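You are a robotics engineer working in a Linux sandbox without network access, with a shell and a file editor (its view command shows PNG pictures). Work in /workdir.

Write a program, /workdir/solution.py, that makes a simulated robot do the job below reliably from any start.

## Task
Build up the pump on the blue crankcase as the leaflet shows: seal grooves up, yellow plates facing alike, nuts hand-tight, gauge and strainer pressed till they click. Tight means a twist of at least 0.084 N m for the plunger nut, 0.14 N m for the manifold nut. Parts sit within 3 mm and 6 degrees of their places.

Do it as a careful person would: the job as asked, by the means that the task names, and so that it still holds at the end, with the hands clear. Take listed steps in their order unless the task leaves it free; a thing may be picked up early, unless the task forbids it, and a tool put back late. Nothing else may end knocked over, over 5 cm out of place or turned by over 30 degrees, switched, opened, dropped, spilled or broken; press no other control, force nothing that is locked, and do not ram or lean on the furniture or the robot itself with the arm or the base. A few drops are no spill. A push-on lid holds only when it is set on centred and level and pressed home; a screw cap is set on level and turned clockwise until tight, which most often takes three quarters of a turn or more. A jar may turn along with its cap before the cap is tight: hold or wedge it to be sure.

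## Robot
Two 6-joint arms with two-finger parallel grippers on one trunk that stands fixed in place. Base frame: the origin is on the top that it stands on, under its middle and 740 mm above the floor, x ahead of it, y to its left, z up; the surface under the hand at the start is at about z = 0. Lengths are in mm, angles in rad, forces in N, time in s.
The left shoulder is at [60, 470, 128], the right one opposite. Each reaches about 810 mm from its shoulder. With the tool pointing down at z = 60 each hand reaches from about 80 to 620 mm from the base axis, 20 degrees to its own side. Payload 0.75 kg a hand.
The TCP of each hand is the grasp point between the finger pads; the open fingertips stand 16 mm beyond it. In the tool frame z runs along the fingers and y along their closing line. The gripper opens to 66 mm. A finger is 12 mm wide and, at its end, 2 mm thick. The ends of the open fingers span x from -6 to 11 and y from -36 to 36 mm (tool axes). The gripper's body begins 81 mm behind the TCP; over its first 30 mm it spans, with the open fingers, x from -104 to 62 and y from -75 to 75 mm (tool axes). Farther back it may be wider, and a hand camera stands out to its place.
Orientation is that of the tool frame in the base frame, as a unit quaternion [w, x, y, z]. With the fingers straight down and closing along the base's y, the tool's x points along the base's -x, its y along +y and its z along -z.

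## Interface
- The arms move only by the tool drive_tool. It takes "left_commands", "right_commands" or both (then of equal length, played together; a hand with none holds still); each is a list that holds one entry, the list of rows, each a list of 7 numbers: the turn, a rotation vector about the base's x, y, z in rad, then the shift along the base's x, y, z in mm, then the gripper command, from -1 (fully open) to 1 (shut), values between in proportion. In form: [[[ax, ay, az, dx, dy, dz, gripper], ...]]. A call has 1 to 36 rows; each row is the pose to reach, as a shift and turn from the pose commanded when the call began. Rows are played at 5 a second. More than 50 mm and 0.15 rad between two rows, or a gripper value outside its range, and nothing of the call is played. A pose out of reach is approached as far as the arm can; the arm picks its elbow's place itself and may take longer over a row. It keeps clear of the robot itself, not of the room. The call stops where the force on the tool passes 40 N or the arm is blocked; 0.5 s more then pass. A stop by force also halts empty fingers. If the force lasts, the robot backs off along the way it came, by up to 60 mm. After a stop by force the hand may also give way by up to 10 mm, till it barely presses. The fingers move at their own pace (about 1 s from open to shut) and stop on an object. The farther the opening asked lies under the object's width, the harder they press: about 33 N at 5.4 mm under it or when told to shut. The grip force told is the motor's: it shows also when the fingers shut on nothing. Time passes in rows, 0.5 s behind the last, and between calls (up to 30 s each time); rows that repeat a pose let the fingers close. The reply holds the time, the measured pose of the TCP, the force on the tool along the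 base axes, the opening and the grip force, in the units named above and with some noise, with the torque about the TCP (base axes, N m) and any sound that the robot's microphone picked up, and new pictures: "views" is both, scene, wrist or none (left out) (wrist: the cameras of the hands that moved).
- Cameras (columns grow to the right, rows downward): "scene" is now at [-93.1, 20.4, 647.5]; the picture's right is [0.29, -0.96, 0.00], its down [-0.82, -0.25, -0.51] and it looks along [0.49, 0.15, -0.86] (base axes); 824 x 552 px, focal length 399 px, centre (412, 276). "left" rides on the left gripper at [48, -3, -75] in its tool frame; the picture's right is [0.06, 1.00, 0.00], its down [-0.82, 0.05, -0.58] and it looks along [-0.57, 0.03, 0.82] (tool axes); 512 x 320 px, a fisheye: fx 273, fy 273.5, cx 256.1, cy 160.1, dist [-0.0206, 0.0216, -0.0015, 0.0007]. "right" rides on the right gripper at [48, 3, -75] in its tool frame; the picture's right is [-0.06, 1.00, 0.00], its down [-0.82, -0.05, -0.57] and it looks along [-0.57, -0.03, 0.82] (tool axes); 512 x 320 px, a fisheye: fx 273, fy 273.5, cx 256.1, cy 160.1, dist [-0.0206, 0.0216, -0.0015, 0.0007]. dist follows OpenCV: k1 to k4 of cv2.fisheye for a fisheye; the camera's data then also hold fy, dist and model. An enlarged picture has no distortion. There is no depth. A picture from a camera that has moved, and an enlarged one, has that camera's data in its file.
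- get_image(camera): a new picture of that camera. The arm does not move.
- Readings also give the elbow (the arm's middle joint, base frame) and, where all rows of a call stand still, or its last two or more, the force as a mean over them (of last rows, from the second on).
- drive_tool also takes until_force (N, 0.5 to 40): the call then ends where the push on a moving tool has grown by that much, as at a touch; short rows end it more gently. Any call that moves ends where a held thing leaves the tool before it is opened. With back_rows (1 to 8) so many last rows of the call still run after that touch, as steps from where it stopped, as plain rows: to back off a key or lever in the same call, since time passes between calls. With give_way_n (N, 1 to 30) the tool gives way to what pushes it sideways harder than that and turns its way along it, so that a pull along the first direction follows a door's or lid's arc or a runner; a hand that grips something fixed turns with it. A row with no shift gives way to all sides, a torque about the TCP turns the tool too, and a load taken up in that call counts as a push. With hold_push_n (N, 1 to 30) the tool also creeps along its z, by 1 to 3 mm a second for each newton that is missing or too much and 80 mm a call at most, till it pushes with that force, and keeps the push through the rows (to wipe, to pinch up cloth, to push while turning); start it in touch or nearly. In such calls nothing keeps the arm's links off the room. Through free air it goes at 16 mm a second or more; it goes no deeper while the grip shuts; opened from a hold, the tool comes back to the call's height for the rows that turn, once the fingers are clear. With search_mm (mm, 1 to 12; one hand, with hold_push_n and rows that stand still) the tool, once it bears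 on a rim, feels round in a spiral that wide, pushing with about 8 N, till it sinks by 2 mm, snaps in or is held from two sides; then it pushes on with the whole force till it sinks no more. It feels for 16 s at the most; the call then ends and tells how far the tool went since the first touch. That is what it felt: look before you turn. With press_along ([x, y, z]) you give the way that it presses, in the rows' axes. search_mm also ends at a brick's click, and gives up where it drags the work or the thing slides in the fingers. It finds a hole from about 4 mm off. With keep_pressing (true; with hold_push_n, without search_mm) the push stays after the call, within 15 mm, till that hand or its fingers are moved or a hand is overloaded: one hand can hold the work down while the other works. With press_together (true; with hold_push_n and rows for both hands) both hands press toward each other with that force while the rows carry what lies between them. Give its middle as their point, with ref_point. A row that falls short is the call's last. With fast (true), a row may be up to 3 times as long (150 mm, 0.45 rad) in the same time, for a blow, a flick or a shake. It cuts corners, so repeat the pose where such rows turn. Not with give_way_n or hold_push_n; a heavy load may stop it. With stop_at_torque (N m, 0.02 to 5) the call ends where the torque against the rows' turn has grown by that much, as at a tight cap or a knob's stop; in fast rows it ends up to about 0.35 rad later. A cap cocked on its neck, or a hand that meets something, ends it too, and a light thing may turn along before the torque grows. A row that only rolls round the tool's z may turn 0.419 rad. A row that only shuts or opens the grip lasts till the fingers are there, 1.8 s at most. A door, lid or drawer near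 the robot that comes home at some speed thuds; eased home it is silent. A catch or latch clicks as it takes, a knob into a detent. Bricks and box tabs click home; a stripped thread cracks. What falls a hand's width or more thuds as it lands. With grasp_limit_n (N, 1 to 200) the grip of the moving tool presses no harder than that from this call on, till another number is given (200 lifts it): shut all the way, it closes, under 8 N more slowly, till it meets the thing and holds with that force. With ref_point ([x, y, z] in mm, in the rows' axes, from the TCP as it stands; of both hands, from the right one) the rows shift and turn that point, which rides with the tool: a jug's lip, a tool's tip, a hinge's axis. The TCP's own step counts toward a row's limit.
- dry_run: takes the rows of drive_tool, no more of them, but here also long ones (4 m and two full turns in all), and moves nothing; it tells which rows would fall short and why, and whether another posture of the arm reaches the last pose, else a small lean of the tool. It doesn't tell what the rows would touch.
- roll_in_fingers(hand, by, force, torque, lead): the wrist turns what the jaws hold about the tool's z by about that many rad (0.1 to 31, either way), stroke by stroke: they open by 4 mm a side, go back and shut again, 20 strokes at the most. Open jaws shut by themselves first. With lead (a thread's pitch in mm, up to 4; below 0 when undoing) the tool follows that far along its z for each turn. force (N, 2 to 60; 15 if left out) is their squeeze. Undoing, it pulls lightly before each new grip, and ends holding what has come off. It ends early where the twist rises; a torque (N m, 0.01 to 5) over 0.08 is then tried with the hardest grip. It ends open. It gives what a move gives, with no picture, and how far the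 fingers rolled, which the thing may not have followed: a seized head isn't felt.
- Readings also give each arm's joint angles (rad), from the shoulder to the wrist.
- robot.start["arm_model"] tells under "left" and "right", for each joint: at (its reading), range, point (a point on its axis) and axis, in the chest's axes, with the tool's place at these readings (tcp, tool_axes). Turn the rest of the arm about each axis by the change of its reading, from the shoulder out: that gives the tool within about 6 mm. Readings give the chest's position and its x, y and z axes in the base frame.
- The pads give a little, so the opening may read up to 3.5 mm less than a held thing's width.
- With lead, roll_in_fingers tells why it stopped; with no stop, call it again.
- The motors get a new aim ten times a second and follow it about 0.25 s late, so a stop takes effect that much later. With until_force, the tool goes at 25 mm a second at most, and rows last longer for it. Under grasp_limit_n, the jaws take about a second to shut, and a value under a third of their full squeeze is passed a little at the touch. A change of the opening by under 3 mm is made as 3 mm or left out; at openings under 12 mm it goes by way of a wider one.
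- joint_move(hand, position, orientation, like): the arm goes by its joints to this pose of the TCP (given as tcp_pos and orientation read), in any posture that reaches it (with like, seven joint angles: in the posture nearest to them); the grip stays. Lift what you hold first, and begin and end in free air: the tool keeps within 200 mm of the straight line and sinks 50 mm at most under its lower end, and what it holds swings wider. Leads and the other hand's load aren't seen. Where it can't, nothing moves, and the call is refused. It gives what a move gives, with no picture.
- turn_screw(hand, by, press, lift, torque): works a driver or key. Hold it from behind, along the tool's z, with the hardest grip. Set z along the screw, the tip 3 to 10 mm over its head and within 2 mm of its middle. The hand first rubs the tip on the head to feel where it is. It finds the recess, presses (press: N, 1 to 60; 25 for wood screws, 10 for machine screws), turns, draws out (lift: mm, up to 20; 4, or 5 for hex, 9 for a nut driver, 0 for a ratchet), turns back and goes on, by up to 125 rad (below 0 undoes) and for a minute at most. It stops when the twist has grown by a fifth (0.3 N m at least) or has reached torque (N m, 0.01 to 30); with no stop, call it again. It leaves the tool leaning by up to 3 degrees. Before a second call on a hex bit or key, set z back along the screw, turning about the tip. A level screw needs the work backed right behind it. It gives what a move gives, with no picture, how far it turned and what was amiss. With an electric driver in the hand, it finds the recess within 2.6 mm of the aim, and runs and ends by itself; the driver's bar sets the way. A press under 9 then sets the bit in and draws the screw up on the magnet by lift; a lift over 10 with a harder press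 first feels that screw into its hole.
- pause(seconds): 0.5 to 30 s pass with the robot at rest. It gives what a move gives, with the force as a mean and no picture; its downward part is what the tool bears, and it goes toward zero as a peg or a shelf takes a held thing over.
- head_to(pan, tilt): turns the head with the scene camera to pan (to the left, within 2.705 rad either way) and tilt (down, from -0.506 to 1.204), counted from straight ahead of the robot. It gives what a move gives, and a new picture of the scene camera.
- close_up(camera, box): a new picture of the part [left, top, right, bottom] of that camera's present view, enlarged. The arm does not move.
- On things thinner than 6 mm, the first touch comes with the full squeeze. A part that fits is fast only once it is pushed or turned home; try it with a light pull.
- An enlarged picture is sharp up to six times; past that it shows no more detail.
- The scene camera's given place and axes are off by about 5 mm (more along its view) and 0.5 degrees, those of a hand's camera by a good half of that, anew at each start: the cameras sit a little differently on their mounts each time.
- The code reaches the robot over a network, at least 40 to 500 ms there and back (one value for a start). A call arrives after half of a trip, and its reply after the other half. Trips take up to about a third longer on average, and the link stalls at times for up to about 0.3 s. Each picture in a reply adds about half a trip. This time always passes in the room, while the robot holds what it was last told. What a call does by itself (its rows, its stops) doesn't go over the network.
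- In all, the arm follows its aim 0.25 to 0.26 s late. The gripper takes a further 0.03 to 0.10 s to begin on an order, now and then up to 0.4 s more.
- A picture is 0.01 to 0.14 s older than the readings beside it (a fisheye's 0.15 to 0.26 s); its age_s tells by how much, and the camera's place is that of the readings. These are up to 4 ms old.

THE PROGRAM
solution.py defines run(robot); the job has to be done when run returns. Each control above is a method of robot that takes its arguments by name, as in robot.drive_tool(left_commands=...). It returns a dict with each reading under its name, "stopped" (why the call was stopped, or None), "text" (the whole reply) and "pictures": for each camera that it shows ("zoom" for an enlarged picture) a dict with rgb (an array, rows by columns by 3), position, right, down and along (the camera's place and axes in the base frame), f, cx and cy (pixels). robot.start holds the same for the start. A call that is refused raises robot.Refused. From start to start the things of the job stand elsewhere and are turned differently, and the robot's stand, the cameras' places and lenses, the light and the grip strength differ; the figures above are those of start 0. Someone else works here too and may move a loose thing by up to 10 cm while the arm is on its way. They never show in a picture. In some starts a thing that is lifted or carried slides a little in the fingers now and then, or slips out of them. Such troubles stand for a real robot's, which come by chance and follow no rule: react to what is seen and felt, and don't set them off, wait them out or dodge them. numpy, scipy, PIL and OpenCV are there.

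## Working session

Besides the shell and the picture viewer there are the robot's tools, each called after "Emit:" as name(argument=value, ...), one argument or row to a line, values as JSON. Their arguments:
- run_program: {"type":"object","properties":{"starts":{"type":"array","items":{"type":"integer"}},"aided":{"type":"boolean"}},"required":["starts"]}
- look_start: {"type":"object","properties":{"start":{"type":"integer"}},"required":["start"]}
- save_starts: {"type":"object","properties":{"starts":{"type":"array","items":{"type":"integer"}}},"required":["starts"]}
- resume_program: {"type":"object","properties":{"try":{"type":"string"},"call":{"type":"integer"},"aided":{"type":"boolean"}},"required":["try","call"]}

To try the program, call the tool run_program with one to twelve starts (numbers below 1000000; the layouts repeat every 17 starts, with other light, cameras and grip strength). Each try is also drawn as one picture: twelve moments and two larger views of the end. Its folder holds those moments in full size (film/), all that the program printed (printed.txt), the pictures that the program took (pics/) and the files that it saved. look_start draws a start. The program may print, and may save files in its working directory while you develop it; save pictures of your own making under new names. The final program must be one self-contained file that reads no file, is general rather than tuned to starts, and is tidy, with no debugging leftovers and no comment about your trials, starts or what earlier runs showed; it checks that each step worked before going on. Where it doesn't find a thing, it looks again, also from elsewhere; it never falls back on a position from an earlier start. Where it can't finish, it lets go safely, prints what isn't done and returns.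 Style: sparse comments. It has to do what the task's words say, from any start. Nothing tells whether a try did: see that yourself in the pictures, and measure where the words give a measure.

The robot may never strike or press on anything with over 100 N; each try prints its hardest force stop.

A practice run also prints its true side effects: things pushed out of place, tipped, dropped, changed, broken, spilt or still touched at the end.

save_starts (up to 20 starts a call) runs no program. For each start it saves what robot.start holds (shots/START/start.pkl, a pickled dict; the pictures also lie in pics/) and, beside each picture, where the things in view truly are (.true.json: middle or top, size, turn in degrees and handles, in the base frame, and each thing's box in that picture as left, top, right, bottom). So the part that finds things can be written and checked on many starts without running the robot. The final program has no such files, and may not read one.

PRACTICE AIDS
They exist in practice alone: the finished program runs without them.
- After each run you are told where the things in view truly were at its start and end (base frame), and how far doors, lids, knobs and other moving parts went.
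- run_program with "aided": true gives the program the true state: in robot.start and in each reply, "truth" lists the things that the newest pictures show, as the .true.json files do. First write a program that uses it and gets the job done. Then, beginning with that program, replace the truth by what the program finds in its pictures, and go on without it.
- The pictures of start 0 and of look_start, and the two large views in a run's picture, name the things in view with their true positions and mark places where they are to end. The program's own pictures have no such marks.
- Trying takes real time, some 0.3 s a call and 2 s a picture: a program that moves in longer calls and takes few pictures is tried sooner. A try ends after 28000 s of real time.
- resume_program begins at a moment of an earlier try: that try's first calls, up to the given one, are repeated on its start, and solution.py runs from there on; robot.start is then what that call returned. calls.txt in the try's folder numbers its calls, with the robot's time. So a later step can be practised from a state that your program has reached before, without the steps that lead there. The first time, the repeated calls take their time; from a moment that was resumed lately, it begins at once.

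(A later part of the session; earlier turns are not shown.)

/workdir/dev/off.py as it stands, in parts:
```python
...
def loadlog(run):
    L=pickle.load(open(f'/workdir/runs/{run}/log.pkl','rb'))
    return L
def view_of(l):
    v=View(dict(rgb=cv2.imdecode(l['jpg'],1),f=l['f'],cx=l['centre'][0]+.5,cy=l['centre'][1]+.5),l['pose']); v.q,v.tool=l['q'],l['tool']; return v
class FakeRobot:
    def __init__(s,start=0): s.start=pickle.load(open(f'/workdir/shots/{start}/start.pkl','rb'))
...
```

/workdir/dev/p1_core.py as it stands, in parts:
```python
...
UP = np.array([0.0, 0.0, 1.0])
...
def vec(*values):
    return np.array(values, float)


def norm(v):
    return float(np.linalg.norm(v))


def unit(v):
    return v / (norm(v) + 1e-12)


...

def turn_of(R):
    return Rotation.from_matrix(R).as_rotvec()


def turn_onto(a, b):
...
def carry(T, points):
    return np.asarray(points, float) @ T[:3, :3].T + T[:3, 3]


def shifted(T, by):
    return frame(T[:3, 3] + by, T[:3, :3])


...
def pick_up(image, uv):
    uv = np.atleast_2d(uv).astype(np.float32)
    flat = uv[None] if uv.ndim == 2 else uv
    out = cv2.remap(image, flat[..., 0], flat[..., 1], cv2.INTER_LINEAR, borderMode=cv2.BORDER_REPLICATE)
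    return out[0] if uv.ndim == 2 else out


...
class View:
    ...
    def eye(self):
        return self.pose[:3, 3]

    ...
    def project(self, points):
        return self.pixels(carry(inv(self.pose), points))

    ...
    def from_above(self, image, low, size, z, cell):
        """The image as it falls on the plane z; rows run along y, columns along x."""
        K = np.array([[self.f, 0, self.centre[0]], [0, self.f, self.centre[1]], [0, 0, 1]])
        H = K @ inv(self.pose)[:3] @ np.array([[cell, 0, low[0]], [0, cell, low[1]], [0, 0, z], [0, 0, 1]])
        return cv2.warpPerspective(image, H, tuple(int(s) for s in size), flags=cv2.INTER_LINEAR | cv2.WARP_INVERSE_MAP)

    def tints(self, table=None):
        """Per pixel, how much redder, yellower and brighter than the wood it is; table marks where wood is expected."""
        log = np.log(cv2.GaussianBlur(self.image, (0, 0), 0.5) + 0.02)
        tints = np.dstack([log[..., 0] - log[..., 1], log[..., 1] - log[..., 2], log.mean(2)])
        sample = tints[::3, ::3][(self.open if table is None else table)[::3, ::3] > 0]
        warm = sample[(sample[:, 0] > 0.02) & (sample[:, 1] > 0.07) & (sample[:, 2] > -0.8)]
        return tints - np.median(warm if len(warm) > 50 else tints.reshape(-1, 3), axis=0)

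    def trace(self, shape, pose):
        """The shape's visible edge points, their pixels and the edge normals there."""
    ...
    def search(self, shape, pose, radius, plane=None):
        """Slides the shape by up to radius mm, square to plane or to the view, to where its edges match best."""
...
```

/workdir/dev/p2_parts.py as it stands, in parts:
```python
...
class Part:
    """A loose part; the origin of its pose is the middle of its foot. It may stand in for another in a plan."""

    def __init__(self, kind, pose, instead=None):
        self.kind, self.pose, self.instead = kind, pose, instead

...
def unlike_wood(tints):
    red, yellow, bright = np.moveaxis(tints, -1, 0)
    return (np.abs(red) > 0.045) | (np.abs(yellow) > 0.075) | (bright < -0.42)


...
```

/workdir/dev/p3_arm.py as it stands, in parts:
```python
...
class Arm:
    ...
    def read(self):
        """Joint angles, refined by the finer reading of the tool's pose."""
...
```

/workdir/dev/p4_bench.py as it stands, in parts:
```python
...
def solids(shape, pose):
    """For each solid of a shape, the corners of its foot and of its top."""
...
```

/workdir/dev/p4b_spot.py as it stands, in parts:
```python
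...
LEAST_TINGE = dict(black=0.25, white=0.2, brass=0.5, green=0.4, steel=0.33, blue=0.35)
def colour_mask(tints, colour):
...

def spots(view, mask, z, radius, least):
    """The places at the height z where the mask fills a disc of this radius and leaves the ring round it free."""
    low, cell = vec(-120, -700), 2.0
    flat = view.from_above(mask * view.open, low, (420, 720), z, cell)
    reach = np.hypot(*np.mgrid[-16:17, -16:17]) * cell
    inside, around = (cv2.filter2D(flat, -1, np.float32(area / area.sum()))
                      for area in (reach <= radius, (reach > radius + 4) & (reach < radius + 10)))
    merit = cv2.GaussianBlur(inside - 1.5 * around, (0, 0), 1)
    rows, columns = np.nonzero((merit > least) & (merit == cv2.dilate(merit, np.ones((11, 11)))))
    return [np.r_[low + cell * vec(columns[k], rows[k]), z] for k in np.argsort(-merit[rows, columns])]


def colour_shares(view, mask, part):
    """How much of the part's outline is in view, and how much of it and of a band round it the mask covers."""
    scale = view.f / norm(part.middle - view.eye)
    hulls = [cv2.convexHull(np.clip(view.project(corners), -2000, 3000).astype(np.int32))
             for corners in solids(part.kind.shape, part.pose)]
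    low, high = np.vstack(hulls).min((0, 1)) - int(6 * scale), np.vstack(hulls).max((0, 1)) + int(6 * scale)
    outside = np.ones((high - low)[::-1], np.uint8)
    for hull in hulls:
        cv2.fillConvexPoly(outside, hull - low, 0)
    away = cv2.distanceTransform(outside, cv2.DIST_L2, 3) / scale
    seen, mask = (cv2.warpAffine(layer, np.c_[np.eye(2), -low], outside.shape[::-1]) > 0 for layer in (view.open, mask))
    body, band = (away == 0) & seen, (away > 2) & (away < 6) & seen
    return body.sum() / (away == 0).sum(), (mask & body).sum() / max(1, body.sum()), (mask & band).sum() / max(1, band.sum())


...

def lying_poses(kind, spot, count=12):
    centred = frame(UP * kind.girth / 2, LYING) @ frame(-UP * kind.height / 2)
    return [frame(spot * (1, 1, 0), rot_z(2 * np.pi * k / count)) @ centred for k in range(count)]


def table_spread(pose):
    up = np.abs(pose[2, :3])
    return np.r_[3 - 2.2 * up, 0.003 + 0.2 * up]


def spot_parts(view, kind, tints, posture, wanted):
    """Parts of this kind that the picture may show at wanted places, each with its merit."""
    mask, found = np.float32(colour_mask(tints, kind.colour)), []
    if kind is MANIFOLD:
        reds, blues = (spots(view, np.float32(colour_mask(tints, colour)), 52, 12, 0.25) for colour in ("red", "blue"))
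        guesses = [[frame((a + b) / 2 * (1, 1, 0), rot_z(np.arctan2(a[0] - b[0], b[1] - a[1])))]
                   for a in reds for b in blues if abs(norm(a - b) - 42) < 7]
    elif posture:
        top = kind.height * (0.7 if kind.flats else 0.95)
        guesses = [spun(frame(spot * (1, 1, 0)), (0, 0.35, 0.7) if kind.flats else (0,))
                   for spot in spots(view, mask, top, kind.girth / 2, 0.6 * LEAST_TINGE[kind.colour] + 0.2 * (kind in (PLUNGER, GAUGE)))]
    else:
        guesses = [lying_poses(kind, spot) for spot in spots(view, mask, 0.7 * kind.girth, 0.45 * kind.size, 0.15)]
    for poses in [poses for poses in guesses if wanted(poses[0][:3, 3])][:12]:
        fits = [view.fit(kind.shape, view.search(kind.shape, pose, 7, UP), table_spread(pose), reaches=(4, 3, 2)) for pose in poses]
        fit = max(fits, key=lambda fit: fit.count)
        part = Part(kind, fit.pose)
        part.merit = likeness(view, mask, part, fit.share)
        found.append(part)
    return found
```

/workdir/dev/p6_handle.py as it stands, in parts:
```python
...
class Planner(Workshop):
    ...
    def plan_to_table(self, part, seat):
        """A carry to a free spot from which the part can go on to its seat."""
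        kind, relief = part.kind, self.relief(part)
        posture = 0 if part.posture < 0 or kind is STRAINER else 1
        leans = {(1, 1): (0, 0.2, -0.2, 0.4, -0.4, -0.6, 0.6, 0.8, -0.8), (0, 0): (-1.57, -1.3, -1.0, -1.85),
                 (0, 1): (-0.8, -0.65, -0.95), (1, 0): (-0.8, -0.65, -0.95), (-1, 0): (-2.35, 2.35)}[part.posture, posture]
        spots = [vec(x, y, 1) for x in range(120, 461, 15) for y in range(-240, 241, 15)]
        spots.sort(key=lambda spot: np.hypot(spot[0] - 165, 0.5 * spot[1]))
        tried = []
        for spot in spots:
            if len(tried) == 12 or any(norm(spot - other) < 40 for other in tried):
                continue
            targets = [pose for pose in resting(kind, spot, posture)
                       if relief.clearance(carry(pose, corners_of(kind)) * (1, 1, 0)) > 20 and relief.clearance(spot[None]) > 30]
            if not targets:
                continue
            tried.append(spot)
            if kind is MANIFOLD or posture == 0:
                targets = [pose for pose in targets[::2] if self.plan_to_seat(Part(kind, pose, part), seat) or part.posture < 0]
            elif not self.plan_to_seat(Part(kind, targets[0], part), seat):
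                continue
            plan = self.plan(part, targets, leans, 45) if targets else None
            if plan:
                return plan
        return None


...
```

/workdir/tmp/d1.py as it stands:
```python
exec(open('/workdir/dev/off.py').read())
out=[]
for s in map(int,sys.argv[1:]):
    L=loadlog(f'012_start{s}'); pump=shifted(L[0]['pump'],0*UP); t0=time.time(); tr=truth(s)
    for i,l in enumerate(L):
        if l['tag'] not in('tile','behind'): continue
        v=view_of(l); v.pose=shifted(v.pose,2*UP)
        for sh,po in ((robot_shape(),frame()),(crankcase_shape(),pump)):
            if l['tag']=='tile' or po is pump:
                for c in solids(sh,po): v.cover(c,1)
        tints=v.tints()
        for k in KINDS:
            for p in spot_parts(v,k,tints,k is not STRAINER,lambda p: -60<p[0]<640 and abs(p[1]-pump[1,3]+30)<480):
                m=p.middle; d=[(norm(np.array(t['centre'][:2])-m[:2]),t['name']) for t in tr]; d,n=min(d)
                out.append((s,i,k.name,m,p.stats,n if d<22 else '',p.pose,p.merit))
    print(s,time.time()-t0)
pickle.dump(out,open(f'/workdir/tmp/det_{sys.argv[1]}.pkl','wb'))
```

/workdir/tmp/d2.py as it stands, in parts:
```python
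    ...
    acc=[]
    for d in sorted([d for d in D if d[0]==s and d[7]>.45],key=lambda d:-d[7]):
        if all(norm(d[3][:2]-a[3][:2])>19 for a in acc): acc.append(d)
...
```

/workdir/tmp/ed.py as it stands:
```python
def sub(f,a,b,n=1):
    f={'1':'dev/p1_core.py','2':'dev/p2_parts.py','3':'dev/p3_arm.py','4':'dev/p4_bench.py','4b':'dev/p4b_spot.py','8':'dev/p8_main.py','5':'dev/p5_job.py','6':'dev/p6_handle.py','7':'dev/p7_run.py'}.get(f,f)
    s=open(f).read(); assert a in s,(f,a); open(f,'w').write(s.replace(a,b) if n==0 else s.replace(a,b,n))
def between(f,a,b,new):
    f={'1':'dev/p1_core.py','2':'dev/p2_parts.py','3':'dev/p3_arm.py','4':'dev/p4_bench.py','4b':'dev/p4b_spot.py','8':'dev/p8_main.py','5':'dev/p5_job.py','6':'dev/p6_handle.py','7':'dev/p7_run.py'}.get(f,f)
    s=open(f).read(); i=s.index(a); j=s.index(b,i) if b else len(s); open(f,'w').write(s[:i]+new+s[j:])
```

View /workdir/tmp/o.png

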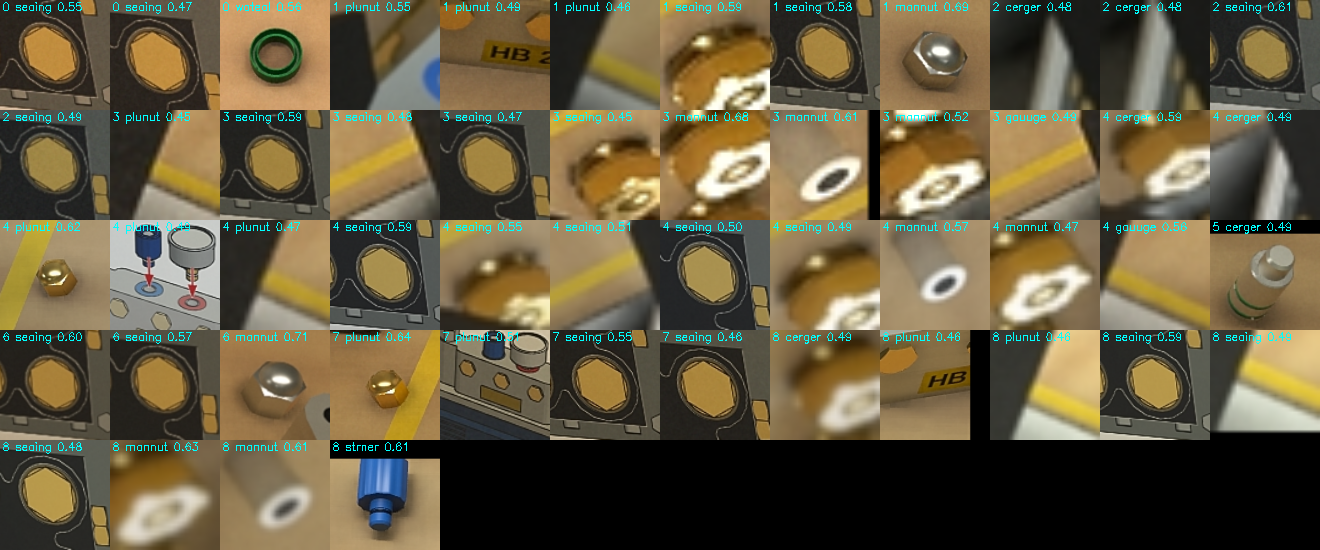

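```bash
cd /workdir; sed -i "s/((robot_shape(),frame()),(crankcase_shape(),pump))/((crankcase_shape(),pump),)/" tmp/d1.py; cp tmp/det_0.pkl /tmp/d0.pkl; OMP_NUM_THREADS=1 python -m cProfile -s cumtime tmp/d1.py 3 | head -30 | cut -c1-140
```

```text
3 31.25985050201416
         6518490 function calls (6503868 primitive calls) in 32.017 seconds

   Ordered by: cumulative time

   ncalls  tottime  percall  cumtime  percall filename:lineno(function)
    386/1    0.010    0.000   32.019   32.019 {built-in method builtins.exec}
        1    0.024    0.024   32.018   32.018 d1.py:1(<module>)
       99    0.050    0.001   30.661    0.310 p4b_spot:70(spot_parts)
      110    0.180    0.002   13.970    0.127 p4b_spot:26(spots)
      330    0.009    0.000   13.290    0.040 p4b_spot:31(<genexpr>)
      220   13.272    0.060   13.272    0.060 {filter2D}
      959    1.206    0.001   12.285    0.013 p1_core:330(fit)
      959    1.696    0.002    3.616    0.004 p1_core:293(search)
    14385    0.047    0.000    2.854    0.000 p1_core:85(nudge_of)
       33    0.006    0.000    2.825    0.086 p4b_spot:74(<genexpr>)
     3836    0.104    0.000    2.724    0.001 p1_core:284(trace)
    14385    0.753    0.000    2.467    0.000 p1_core:49(turn_of)
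     3836    0.398    0.000    2.137    0.001 p1_core:185(edges)
       56    0.005    0.000    2.026    0.036 __init__.py:1(<module>)
    21909    0.558    0.000    1.804    0.000 numeric.py:1556(cross)
    54597    1.099    0.000    1.469    0.000 _index_tricks_impl.py:344(__getitem__)
     2877    0.523    0.000    1.389    0.000 p1_core:316(nearest_edges)
    65848    0.313    0.000    1.120    0.000 numeric.py:1482(moveaxis)
   132341    1.106    0.000    1.106    0.000 {method 'reduce' of 'numpy.ufunc' objects}
    14385    0.517    0.000    1.047    0.000 numeric.py:2373(isclose)
    14385    0.038    0.000    1.042    0.000 p1_core:81(nudge)
    14385    0.031    0.000    0.809    0.000 p1_core:45(turn)
    14385    0.764    0.000    0.764    0.000 {Rodrigues}
    58412    0.059    0.000    0.696    0.000 {method 'sum' of 'numpy.ndarray' objects}
```

```bash
cd /workdir; python - <<'E'
exec(open('tmp/ed.py').read())
sub('1','''def turn_of(R):
    return Rotation.from_matrix(R).as_rotvec()
''','''def turn_of(R):
    axis, cosine = vec(R[2, 1] - R[1, 2], R[0, 2] - R[2, 0], R[1, 0] - R[0, 1]) / 2, (np.trace(R) - 1) / 2
    return unit(axis) * np.arctan2(norm(axis), cosine) if cosine > -0.9 else Rotation.from_matrix(R).as_rotvec()
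''')
sub('1','return v / (norm(v) + 1e-12)','return v / (norm(v) + 1e-18)')
between('4b','def spots(','def colour_shares','''def spots(view, mask, z, radius, least):
    """The places at the height z where the mask fills a patch of this radius and leaves its surround free."""
    low, cell = vec(-120, -700), 2.0
    flat = view.from_above(mask * view.open, low, (420, 720), z, cell)
    sides = [2 * int(half / cell) + 1 for half in (0.88 * radius, radius + 3, radius + 9)]
    patch, inner, outer = (cv2.boxFilter(flat, -1, (side, side), normalize=False) for side in sides)
    merit = cv2.GaussianBlur(patch / sides[0] ** 2 - 1.5 * (outer - inner) / (sides[2] ** 2 - sides[1] ** 2), (0, 0), 1)
    rows, columns = np.nonzero((merit > least) & (merit == cv2.dilate(merit, np.ones((11, 11)))))
    return [np.r_[low + cell * vec(columns[k], rows[k]), z] for k in np.argsort(-merit[rows, columns])]


''')
between('4b','def colour_shares(','def lying_poses(','''def colour_match(view, mask, clutter, part):
    """0 where the part's outline is in view, has its colour and is ringed by bare wood; else less."""
    scale = view.f / norm(part.middle - view.eye)
    hulls = [cv2.convexHull(np.clip(view.project(corners), -2000, 3000).astype(np.int32))
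             for corners in solids(part.kind.shape, part.pose)]
    low, high = np.vstack(hulls).min((0, 1)) - int(6 * scale), np.vstack(hulls).max((0, 1)) + int(6 * scale)
    outside = np.ones((high - low)[::-1], np.uint8)
    for hull in hulls:
        cv2.fillConvexPoly(outside, hull - low, 0)
    away = cv2.distanceTransform(outside, cv2.DIST_L2, 3) / scale
    seen, mask, clutter = (cv2.warpAffine(layer, np.c_[np.eye(2), -low], outside.shape[::-1]) > 0
                           for layer in (view.open, mask, clutter))
    body, band = (away == 0) & seen, (away > 2) & (away < 6) & seen
    if not body.any() or not band.any():
        return -1.0
    lack, unseen = LEAST_TINGE[part.kind.colour] - mask[body].mean(), 0.9 - body.sum() / (away == 0).sum()
    return -2 * max(0, lack) - 0.6 * max(0, unseen) - 0.5 * mask[band].mean() - 0.35 * clutter[band].mean()


''')
between('4b','''    for poses in [poses for''',None,'''    for poses in [poses for poses in guesses if wanted(poses[0][:3, 3])][:12]:
        if max(colour_match(view, mask, clutter, Part(kind, pose)) for pose in poses[:3]) < -0.75:
            continue
        fits = [view.fit(kind.shape, view.search(kind.shape, pose, 7, UP), table_spread(pose), reaches=(4, 3, 2)) for pose in poses]
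        fit = max(fits, key=lambda fit: fit.count)
        found.append(Part(kind, fit.pose, fit.share + colour_match(view, mask, clutter, Part(kind, fit.pose))))
    return found
''')
sub('4b','mask, found = np.float32(colour_mask(tints, kind.colour)), []','mask, clutter, found = np.float32(colour_mask(tints, kind.colour)), np.float32(unlike_wood(tints)), []')
sub('2','''    def __init__(self, kind, pose, instead=None):
        self.kind, self.pose, self.instead = kind, pose, instead''','''    def __init__(self, kind, pose, merit=1.0, instead=None):
        self.kind, self.pose, self.merit, self.instead = kind, pose, merit, instead''')
sub('6','Part(kind, pose, part)','Part(kind, pose, instead=part)')
sub('6','Part(kind, targets[0], part)','Part(kind, targets[0], instead=part)')
sub('tmp/d1.py','p.stats','0')
sub('tmp/d1.py',"abs(p[1]-pump[1,3]+30)<480","abs(p[1]-pump[1,3]+30)<480 and (l['tag']=='tile' or norm(p[:2]-pump[:2,3]-(90,0))<140)")
sub('tmp/d2.py',"d[7]>.45","d[7]>.35")
sub('tmp/d2.py',"a[7]<.7","a[7]<.62")
E
export OMP_NUM_THREADS=1; python tmp/d1.py 0 1 2 3 4 & python tmp/d1.py 5 6 7 8; wait; python tmp/d2.py
cat > tmp/a.py <<'E'
exec(open('/workdir/dev/off.py').read())
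acc={}
for s in range(9):
    L=loadlog(f'012_start{s}'); pump=L[0]['pump']; v=view_of([l for l in L if l['tag']=='tile'][4]); v.pose=shifted(v.pose,2*UP); t=v.tints()
    for x in (-50,-47,-44,-41,-38):
        for z in range(20,60,4):
            uv=v.project(carry(pump,[(x,y,z+dz) for y in range(-20,21,4) for dz in (-3,0,3)])); c=pick_up(t,uv)
            acc.setdefault((x,z),[]).append((c[:,1]>0.05).mean())
for k,v in sorted(acc.items(),key=lambda kv:-np.mean(kv[1]))[:5]: print(k,np.round(v,2))
E
python tmp/a.py; sed -n 33,40p dev/x1.py
```

```text
5 15.638222217559814
6 17.225273370742798
7 18.154991149902344
8 19.265125036239624
0 14.787354469299316
1 16.405138969421387
2 15.398579597473145
3 16.282687187194824
4 16.527974843978882
0 seal:0.98 0.98 0.77 | plun:0.86 0.79 0.77 0.42? | nut:0.86 0.84 | hous:0.94 0.94 0.84 | seal:0.93 0.92 0.86 | mani:0.99 | nut:0.92 0.85 | gaug:0.79 | stra:0.91
    missed [('plunger nut', [484.0, 466.0, 6.0])]
1 seal:0.98 0.97 0.95 | plun:0.93 0.76 0.74 0.38? | nut:0.89 0.88 0.87 0.48? 0.45? 0.45? 0.38? | hous:0.94 0.93 0.88 | seal:0.93 0.92 0.81 | mani:0.86 | nut:0.83 0.69 | gaug:0.86 | stra:0.81
2 seal:0.96 0.96 0.91 | plun:0.82 0.81 0.68 | nut:0.89 0.87 0.84 | hous:0.91 0.88 0.83 | seal:0.97 0.90 0.90 | mani:0.89 | nut:0.82 0.82 | gaug:0.75 | stra:0.86
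3 seal:0.97 0.95 0.87 | plun:0.74 0.72 0.70 0.37? | nut:0.94 0.90 0.90 | hous:0.97 0.92 0.89 | seal:0.99 0.82 0.81 | mani:0.97 | nut:0.90 0.87 | gaug:0.90 | stra:0.91
4 seal:0.99 0.98 0.88 | plun:0.84 0.78 0.74 | nut:0.96 0.92 | hous:0.94 0.92 0.90 | seal:0.92 0.91 0.87 | mani:0.90 | nut:0.90 0.85 | gaug:0.81 | stra:0.87
    missed [('plunger nut', [262.0, 354.0, 6.0])]
5 seal:0.99 0.97 0.95 | plun:0.87 0.85 0.74 0.46? | nut:0.91 0.83 0.80 | hous:0.92 0.90 0.76 | seal:0.93 0.93 0.91 | mani: | nut:0.88 0.86 | gaug:0.56 | stra:0.72
    missed [('pump manifold', [50.0, 157.0, 26.0])]
6 seal:0.95 0.95 0.92 | plun:0.82 0.77 0.72 | nut:0.89 0.87 0.84 0.36? | hous:0.87 0.86 0.83 | seal:0.94 0.90 0.80 | mani:0.96 | nut:0.86 0.72 | gaug:0.89 | stra:0.90
7 seal:0.99 0.99 0.98 | plun:0.91 0.88 0.76 | nut:0.91 0.88 | hous:0.97 0.95 0.94 | seal:0.96 0.95 0.94 | mani:1.00 | nut:0.88 0.83 | gaug:0.90 | stra:0.89
    missed [('plunger nut', [411.0, 433.0, 6.0])]
8 seal:0.98 0.98 0.98 | plun:0.89 0.85 0.80 | nut:0.93 0.84 0.46? 0.43? 0.36? | hous:0.95 0.88 0.77 | seal:0.96 0.94 0.92 | mani:0.99 | nut:0.87 0.81 | gaug:0.80 | stra:0.60
    missed [('plunger nut', [306.0, 358.0, 6.0])]
(-44, 40) [1. 1. 1. 1. 1. 1. 1. 1. 1.]
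(-44, 44) [1. 1. 1. 1. 1. 1. 1. 1. 1.]
(-41, 32) [1. 1. 1. 1. 1. 1. 1. 1. 1.]
(-41, 36) [1. 1. 1. 1. 1. 1. 1. 1. 1.]
(-41, 40) [1. 1. 1. 1. 1. 1. 1. 1. 1.]
    for arm in link.arms: park(arm)
    bench.find_crankcase(); say(bench.pump[:3,3],yaw_of(bench.pump),nudge_of(bench.correction))
    keep('wide',bench.wide,pump=bench.pump)
    y0=bench.pump[1,3]
    for x,ys in ((90,(-300,0,300)),(270,(-320,0,320)),(480,(-320,0,320))):
        for y in ys: keep('tile',bench.zoom(vec(x,y0+y,0),1.9))
    for arm in link.arms:
        calibrate(arm,bench)
```

View /workdir/tmp/o.png

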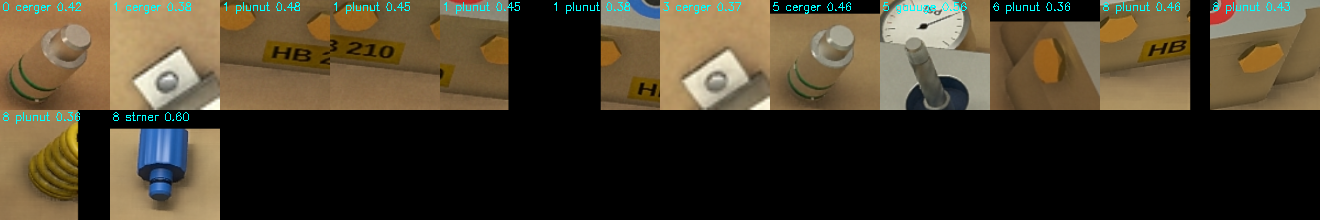

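```bash
cd /workdir; ls; ls dev tmp runs | head -150; wc -l dev/*.py
```

```text
dev
pics
runs
shots
solution.py
start0
tmp
dev:
build.py
dbg.py
e1.py
e2.py
e3.py
e4.py
e5.py
lib0.py
off.py
p1_core.py
p2_parts.py
p3_arm.py
p4_bench.py
p4b_spot.py
p5_job.py
p6_handle.py
p7_run.py
vis0.py
x1.py
x2.py
x3.py
x4.py
x5.py
x6.py
xb.py

runs:
002_start0
003_start0
004_start0
004_start1
004_start11
005_start0
006_start0
007_start0
008_start0
009_start0
010_start0
011_start3
012_start0
012_start1
012_start2
012_start3
012_start4
012_start5
012_start6
012_start7
012_start8
013_start0
014_start0
015_start0
015_start1
016_start0
017_start0
018_start0
018_start1
019_start0
020_start0
021_start0
022_start0
022_start2
023_start0
024_start0
025_start0
026_start0
027_start0
028_start0
029_start0
030_start0

tmp:
a.py
a1.py
a4.py
a5.py
ba1.pkl
ba1.py
ba2.py
ba3.py
ba4.py
ba5.py
c1.py
c2.py
d1.py
d2.py
det_0.pkl
det_3.pkl
det_5.pkl
ed.py
g1.py
h1.py
k2.pkl
k2.py
kin1.py
m0.png
m1.png
m2.png
m3.png
m4.png
mk.py
mont.py
o.png
o2.png
plot.py
rz.pkl
rz.py
w1.py
    11 dev/build.py
    45 dev/dbg.py
    11 dev/e1.py
    22 dev/e2.py
    29 dev/e3.py
    14 dev/e4.py
    20 dev/e5.py
    71 dev/lib0.py
    60 dev/off.py
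   371 dev/p1_core.py
   116 dev/p2_parts.py
   355 dev/p3_arm.py
   146 dev/p4_bench.py
    85 dev/p4b_spot.py
   115 dev/p5_job.py
   270 dev/p6_handle.py
    81 dev/p7_run.py
    51 dev/vis0.py
    52 dev/x1.py
    31 dev/x2.py
    42 dev/x3.py
    34 dev/x4.py
    13 dev/x5.py
    12 dev/x6.py
    45 dev/xb.py
  2102 total
```

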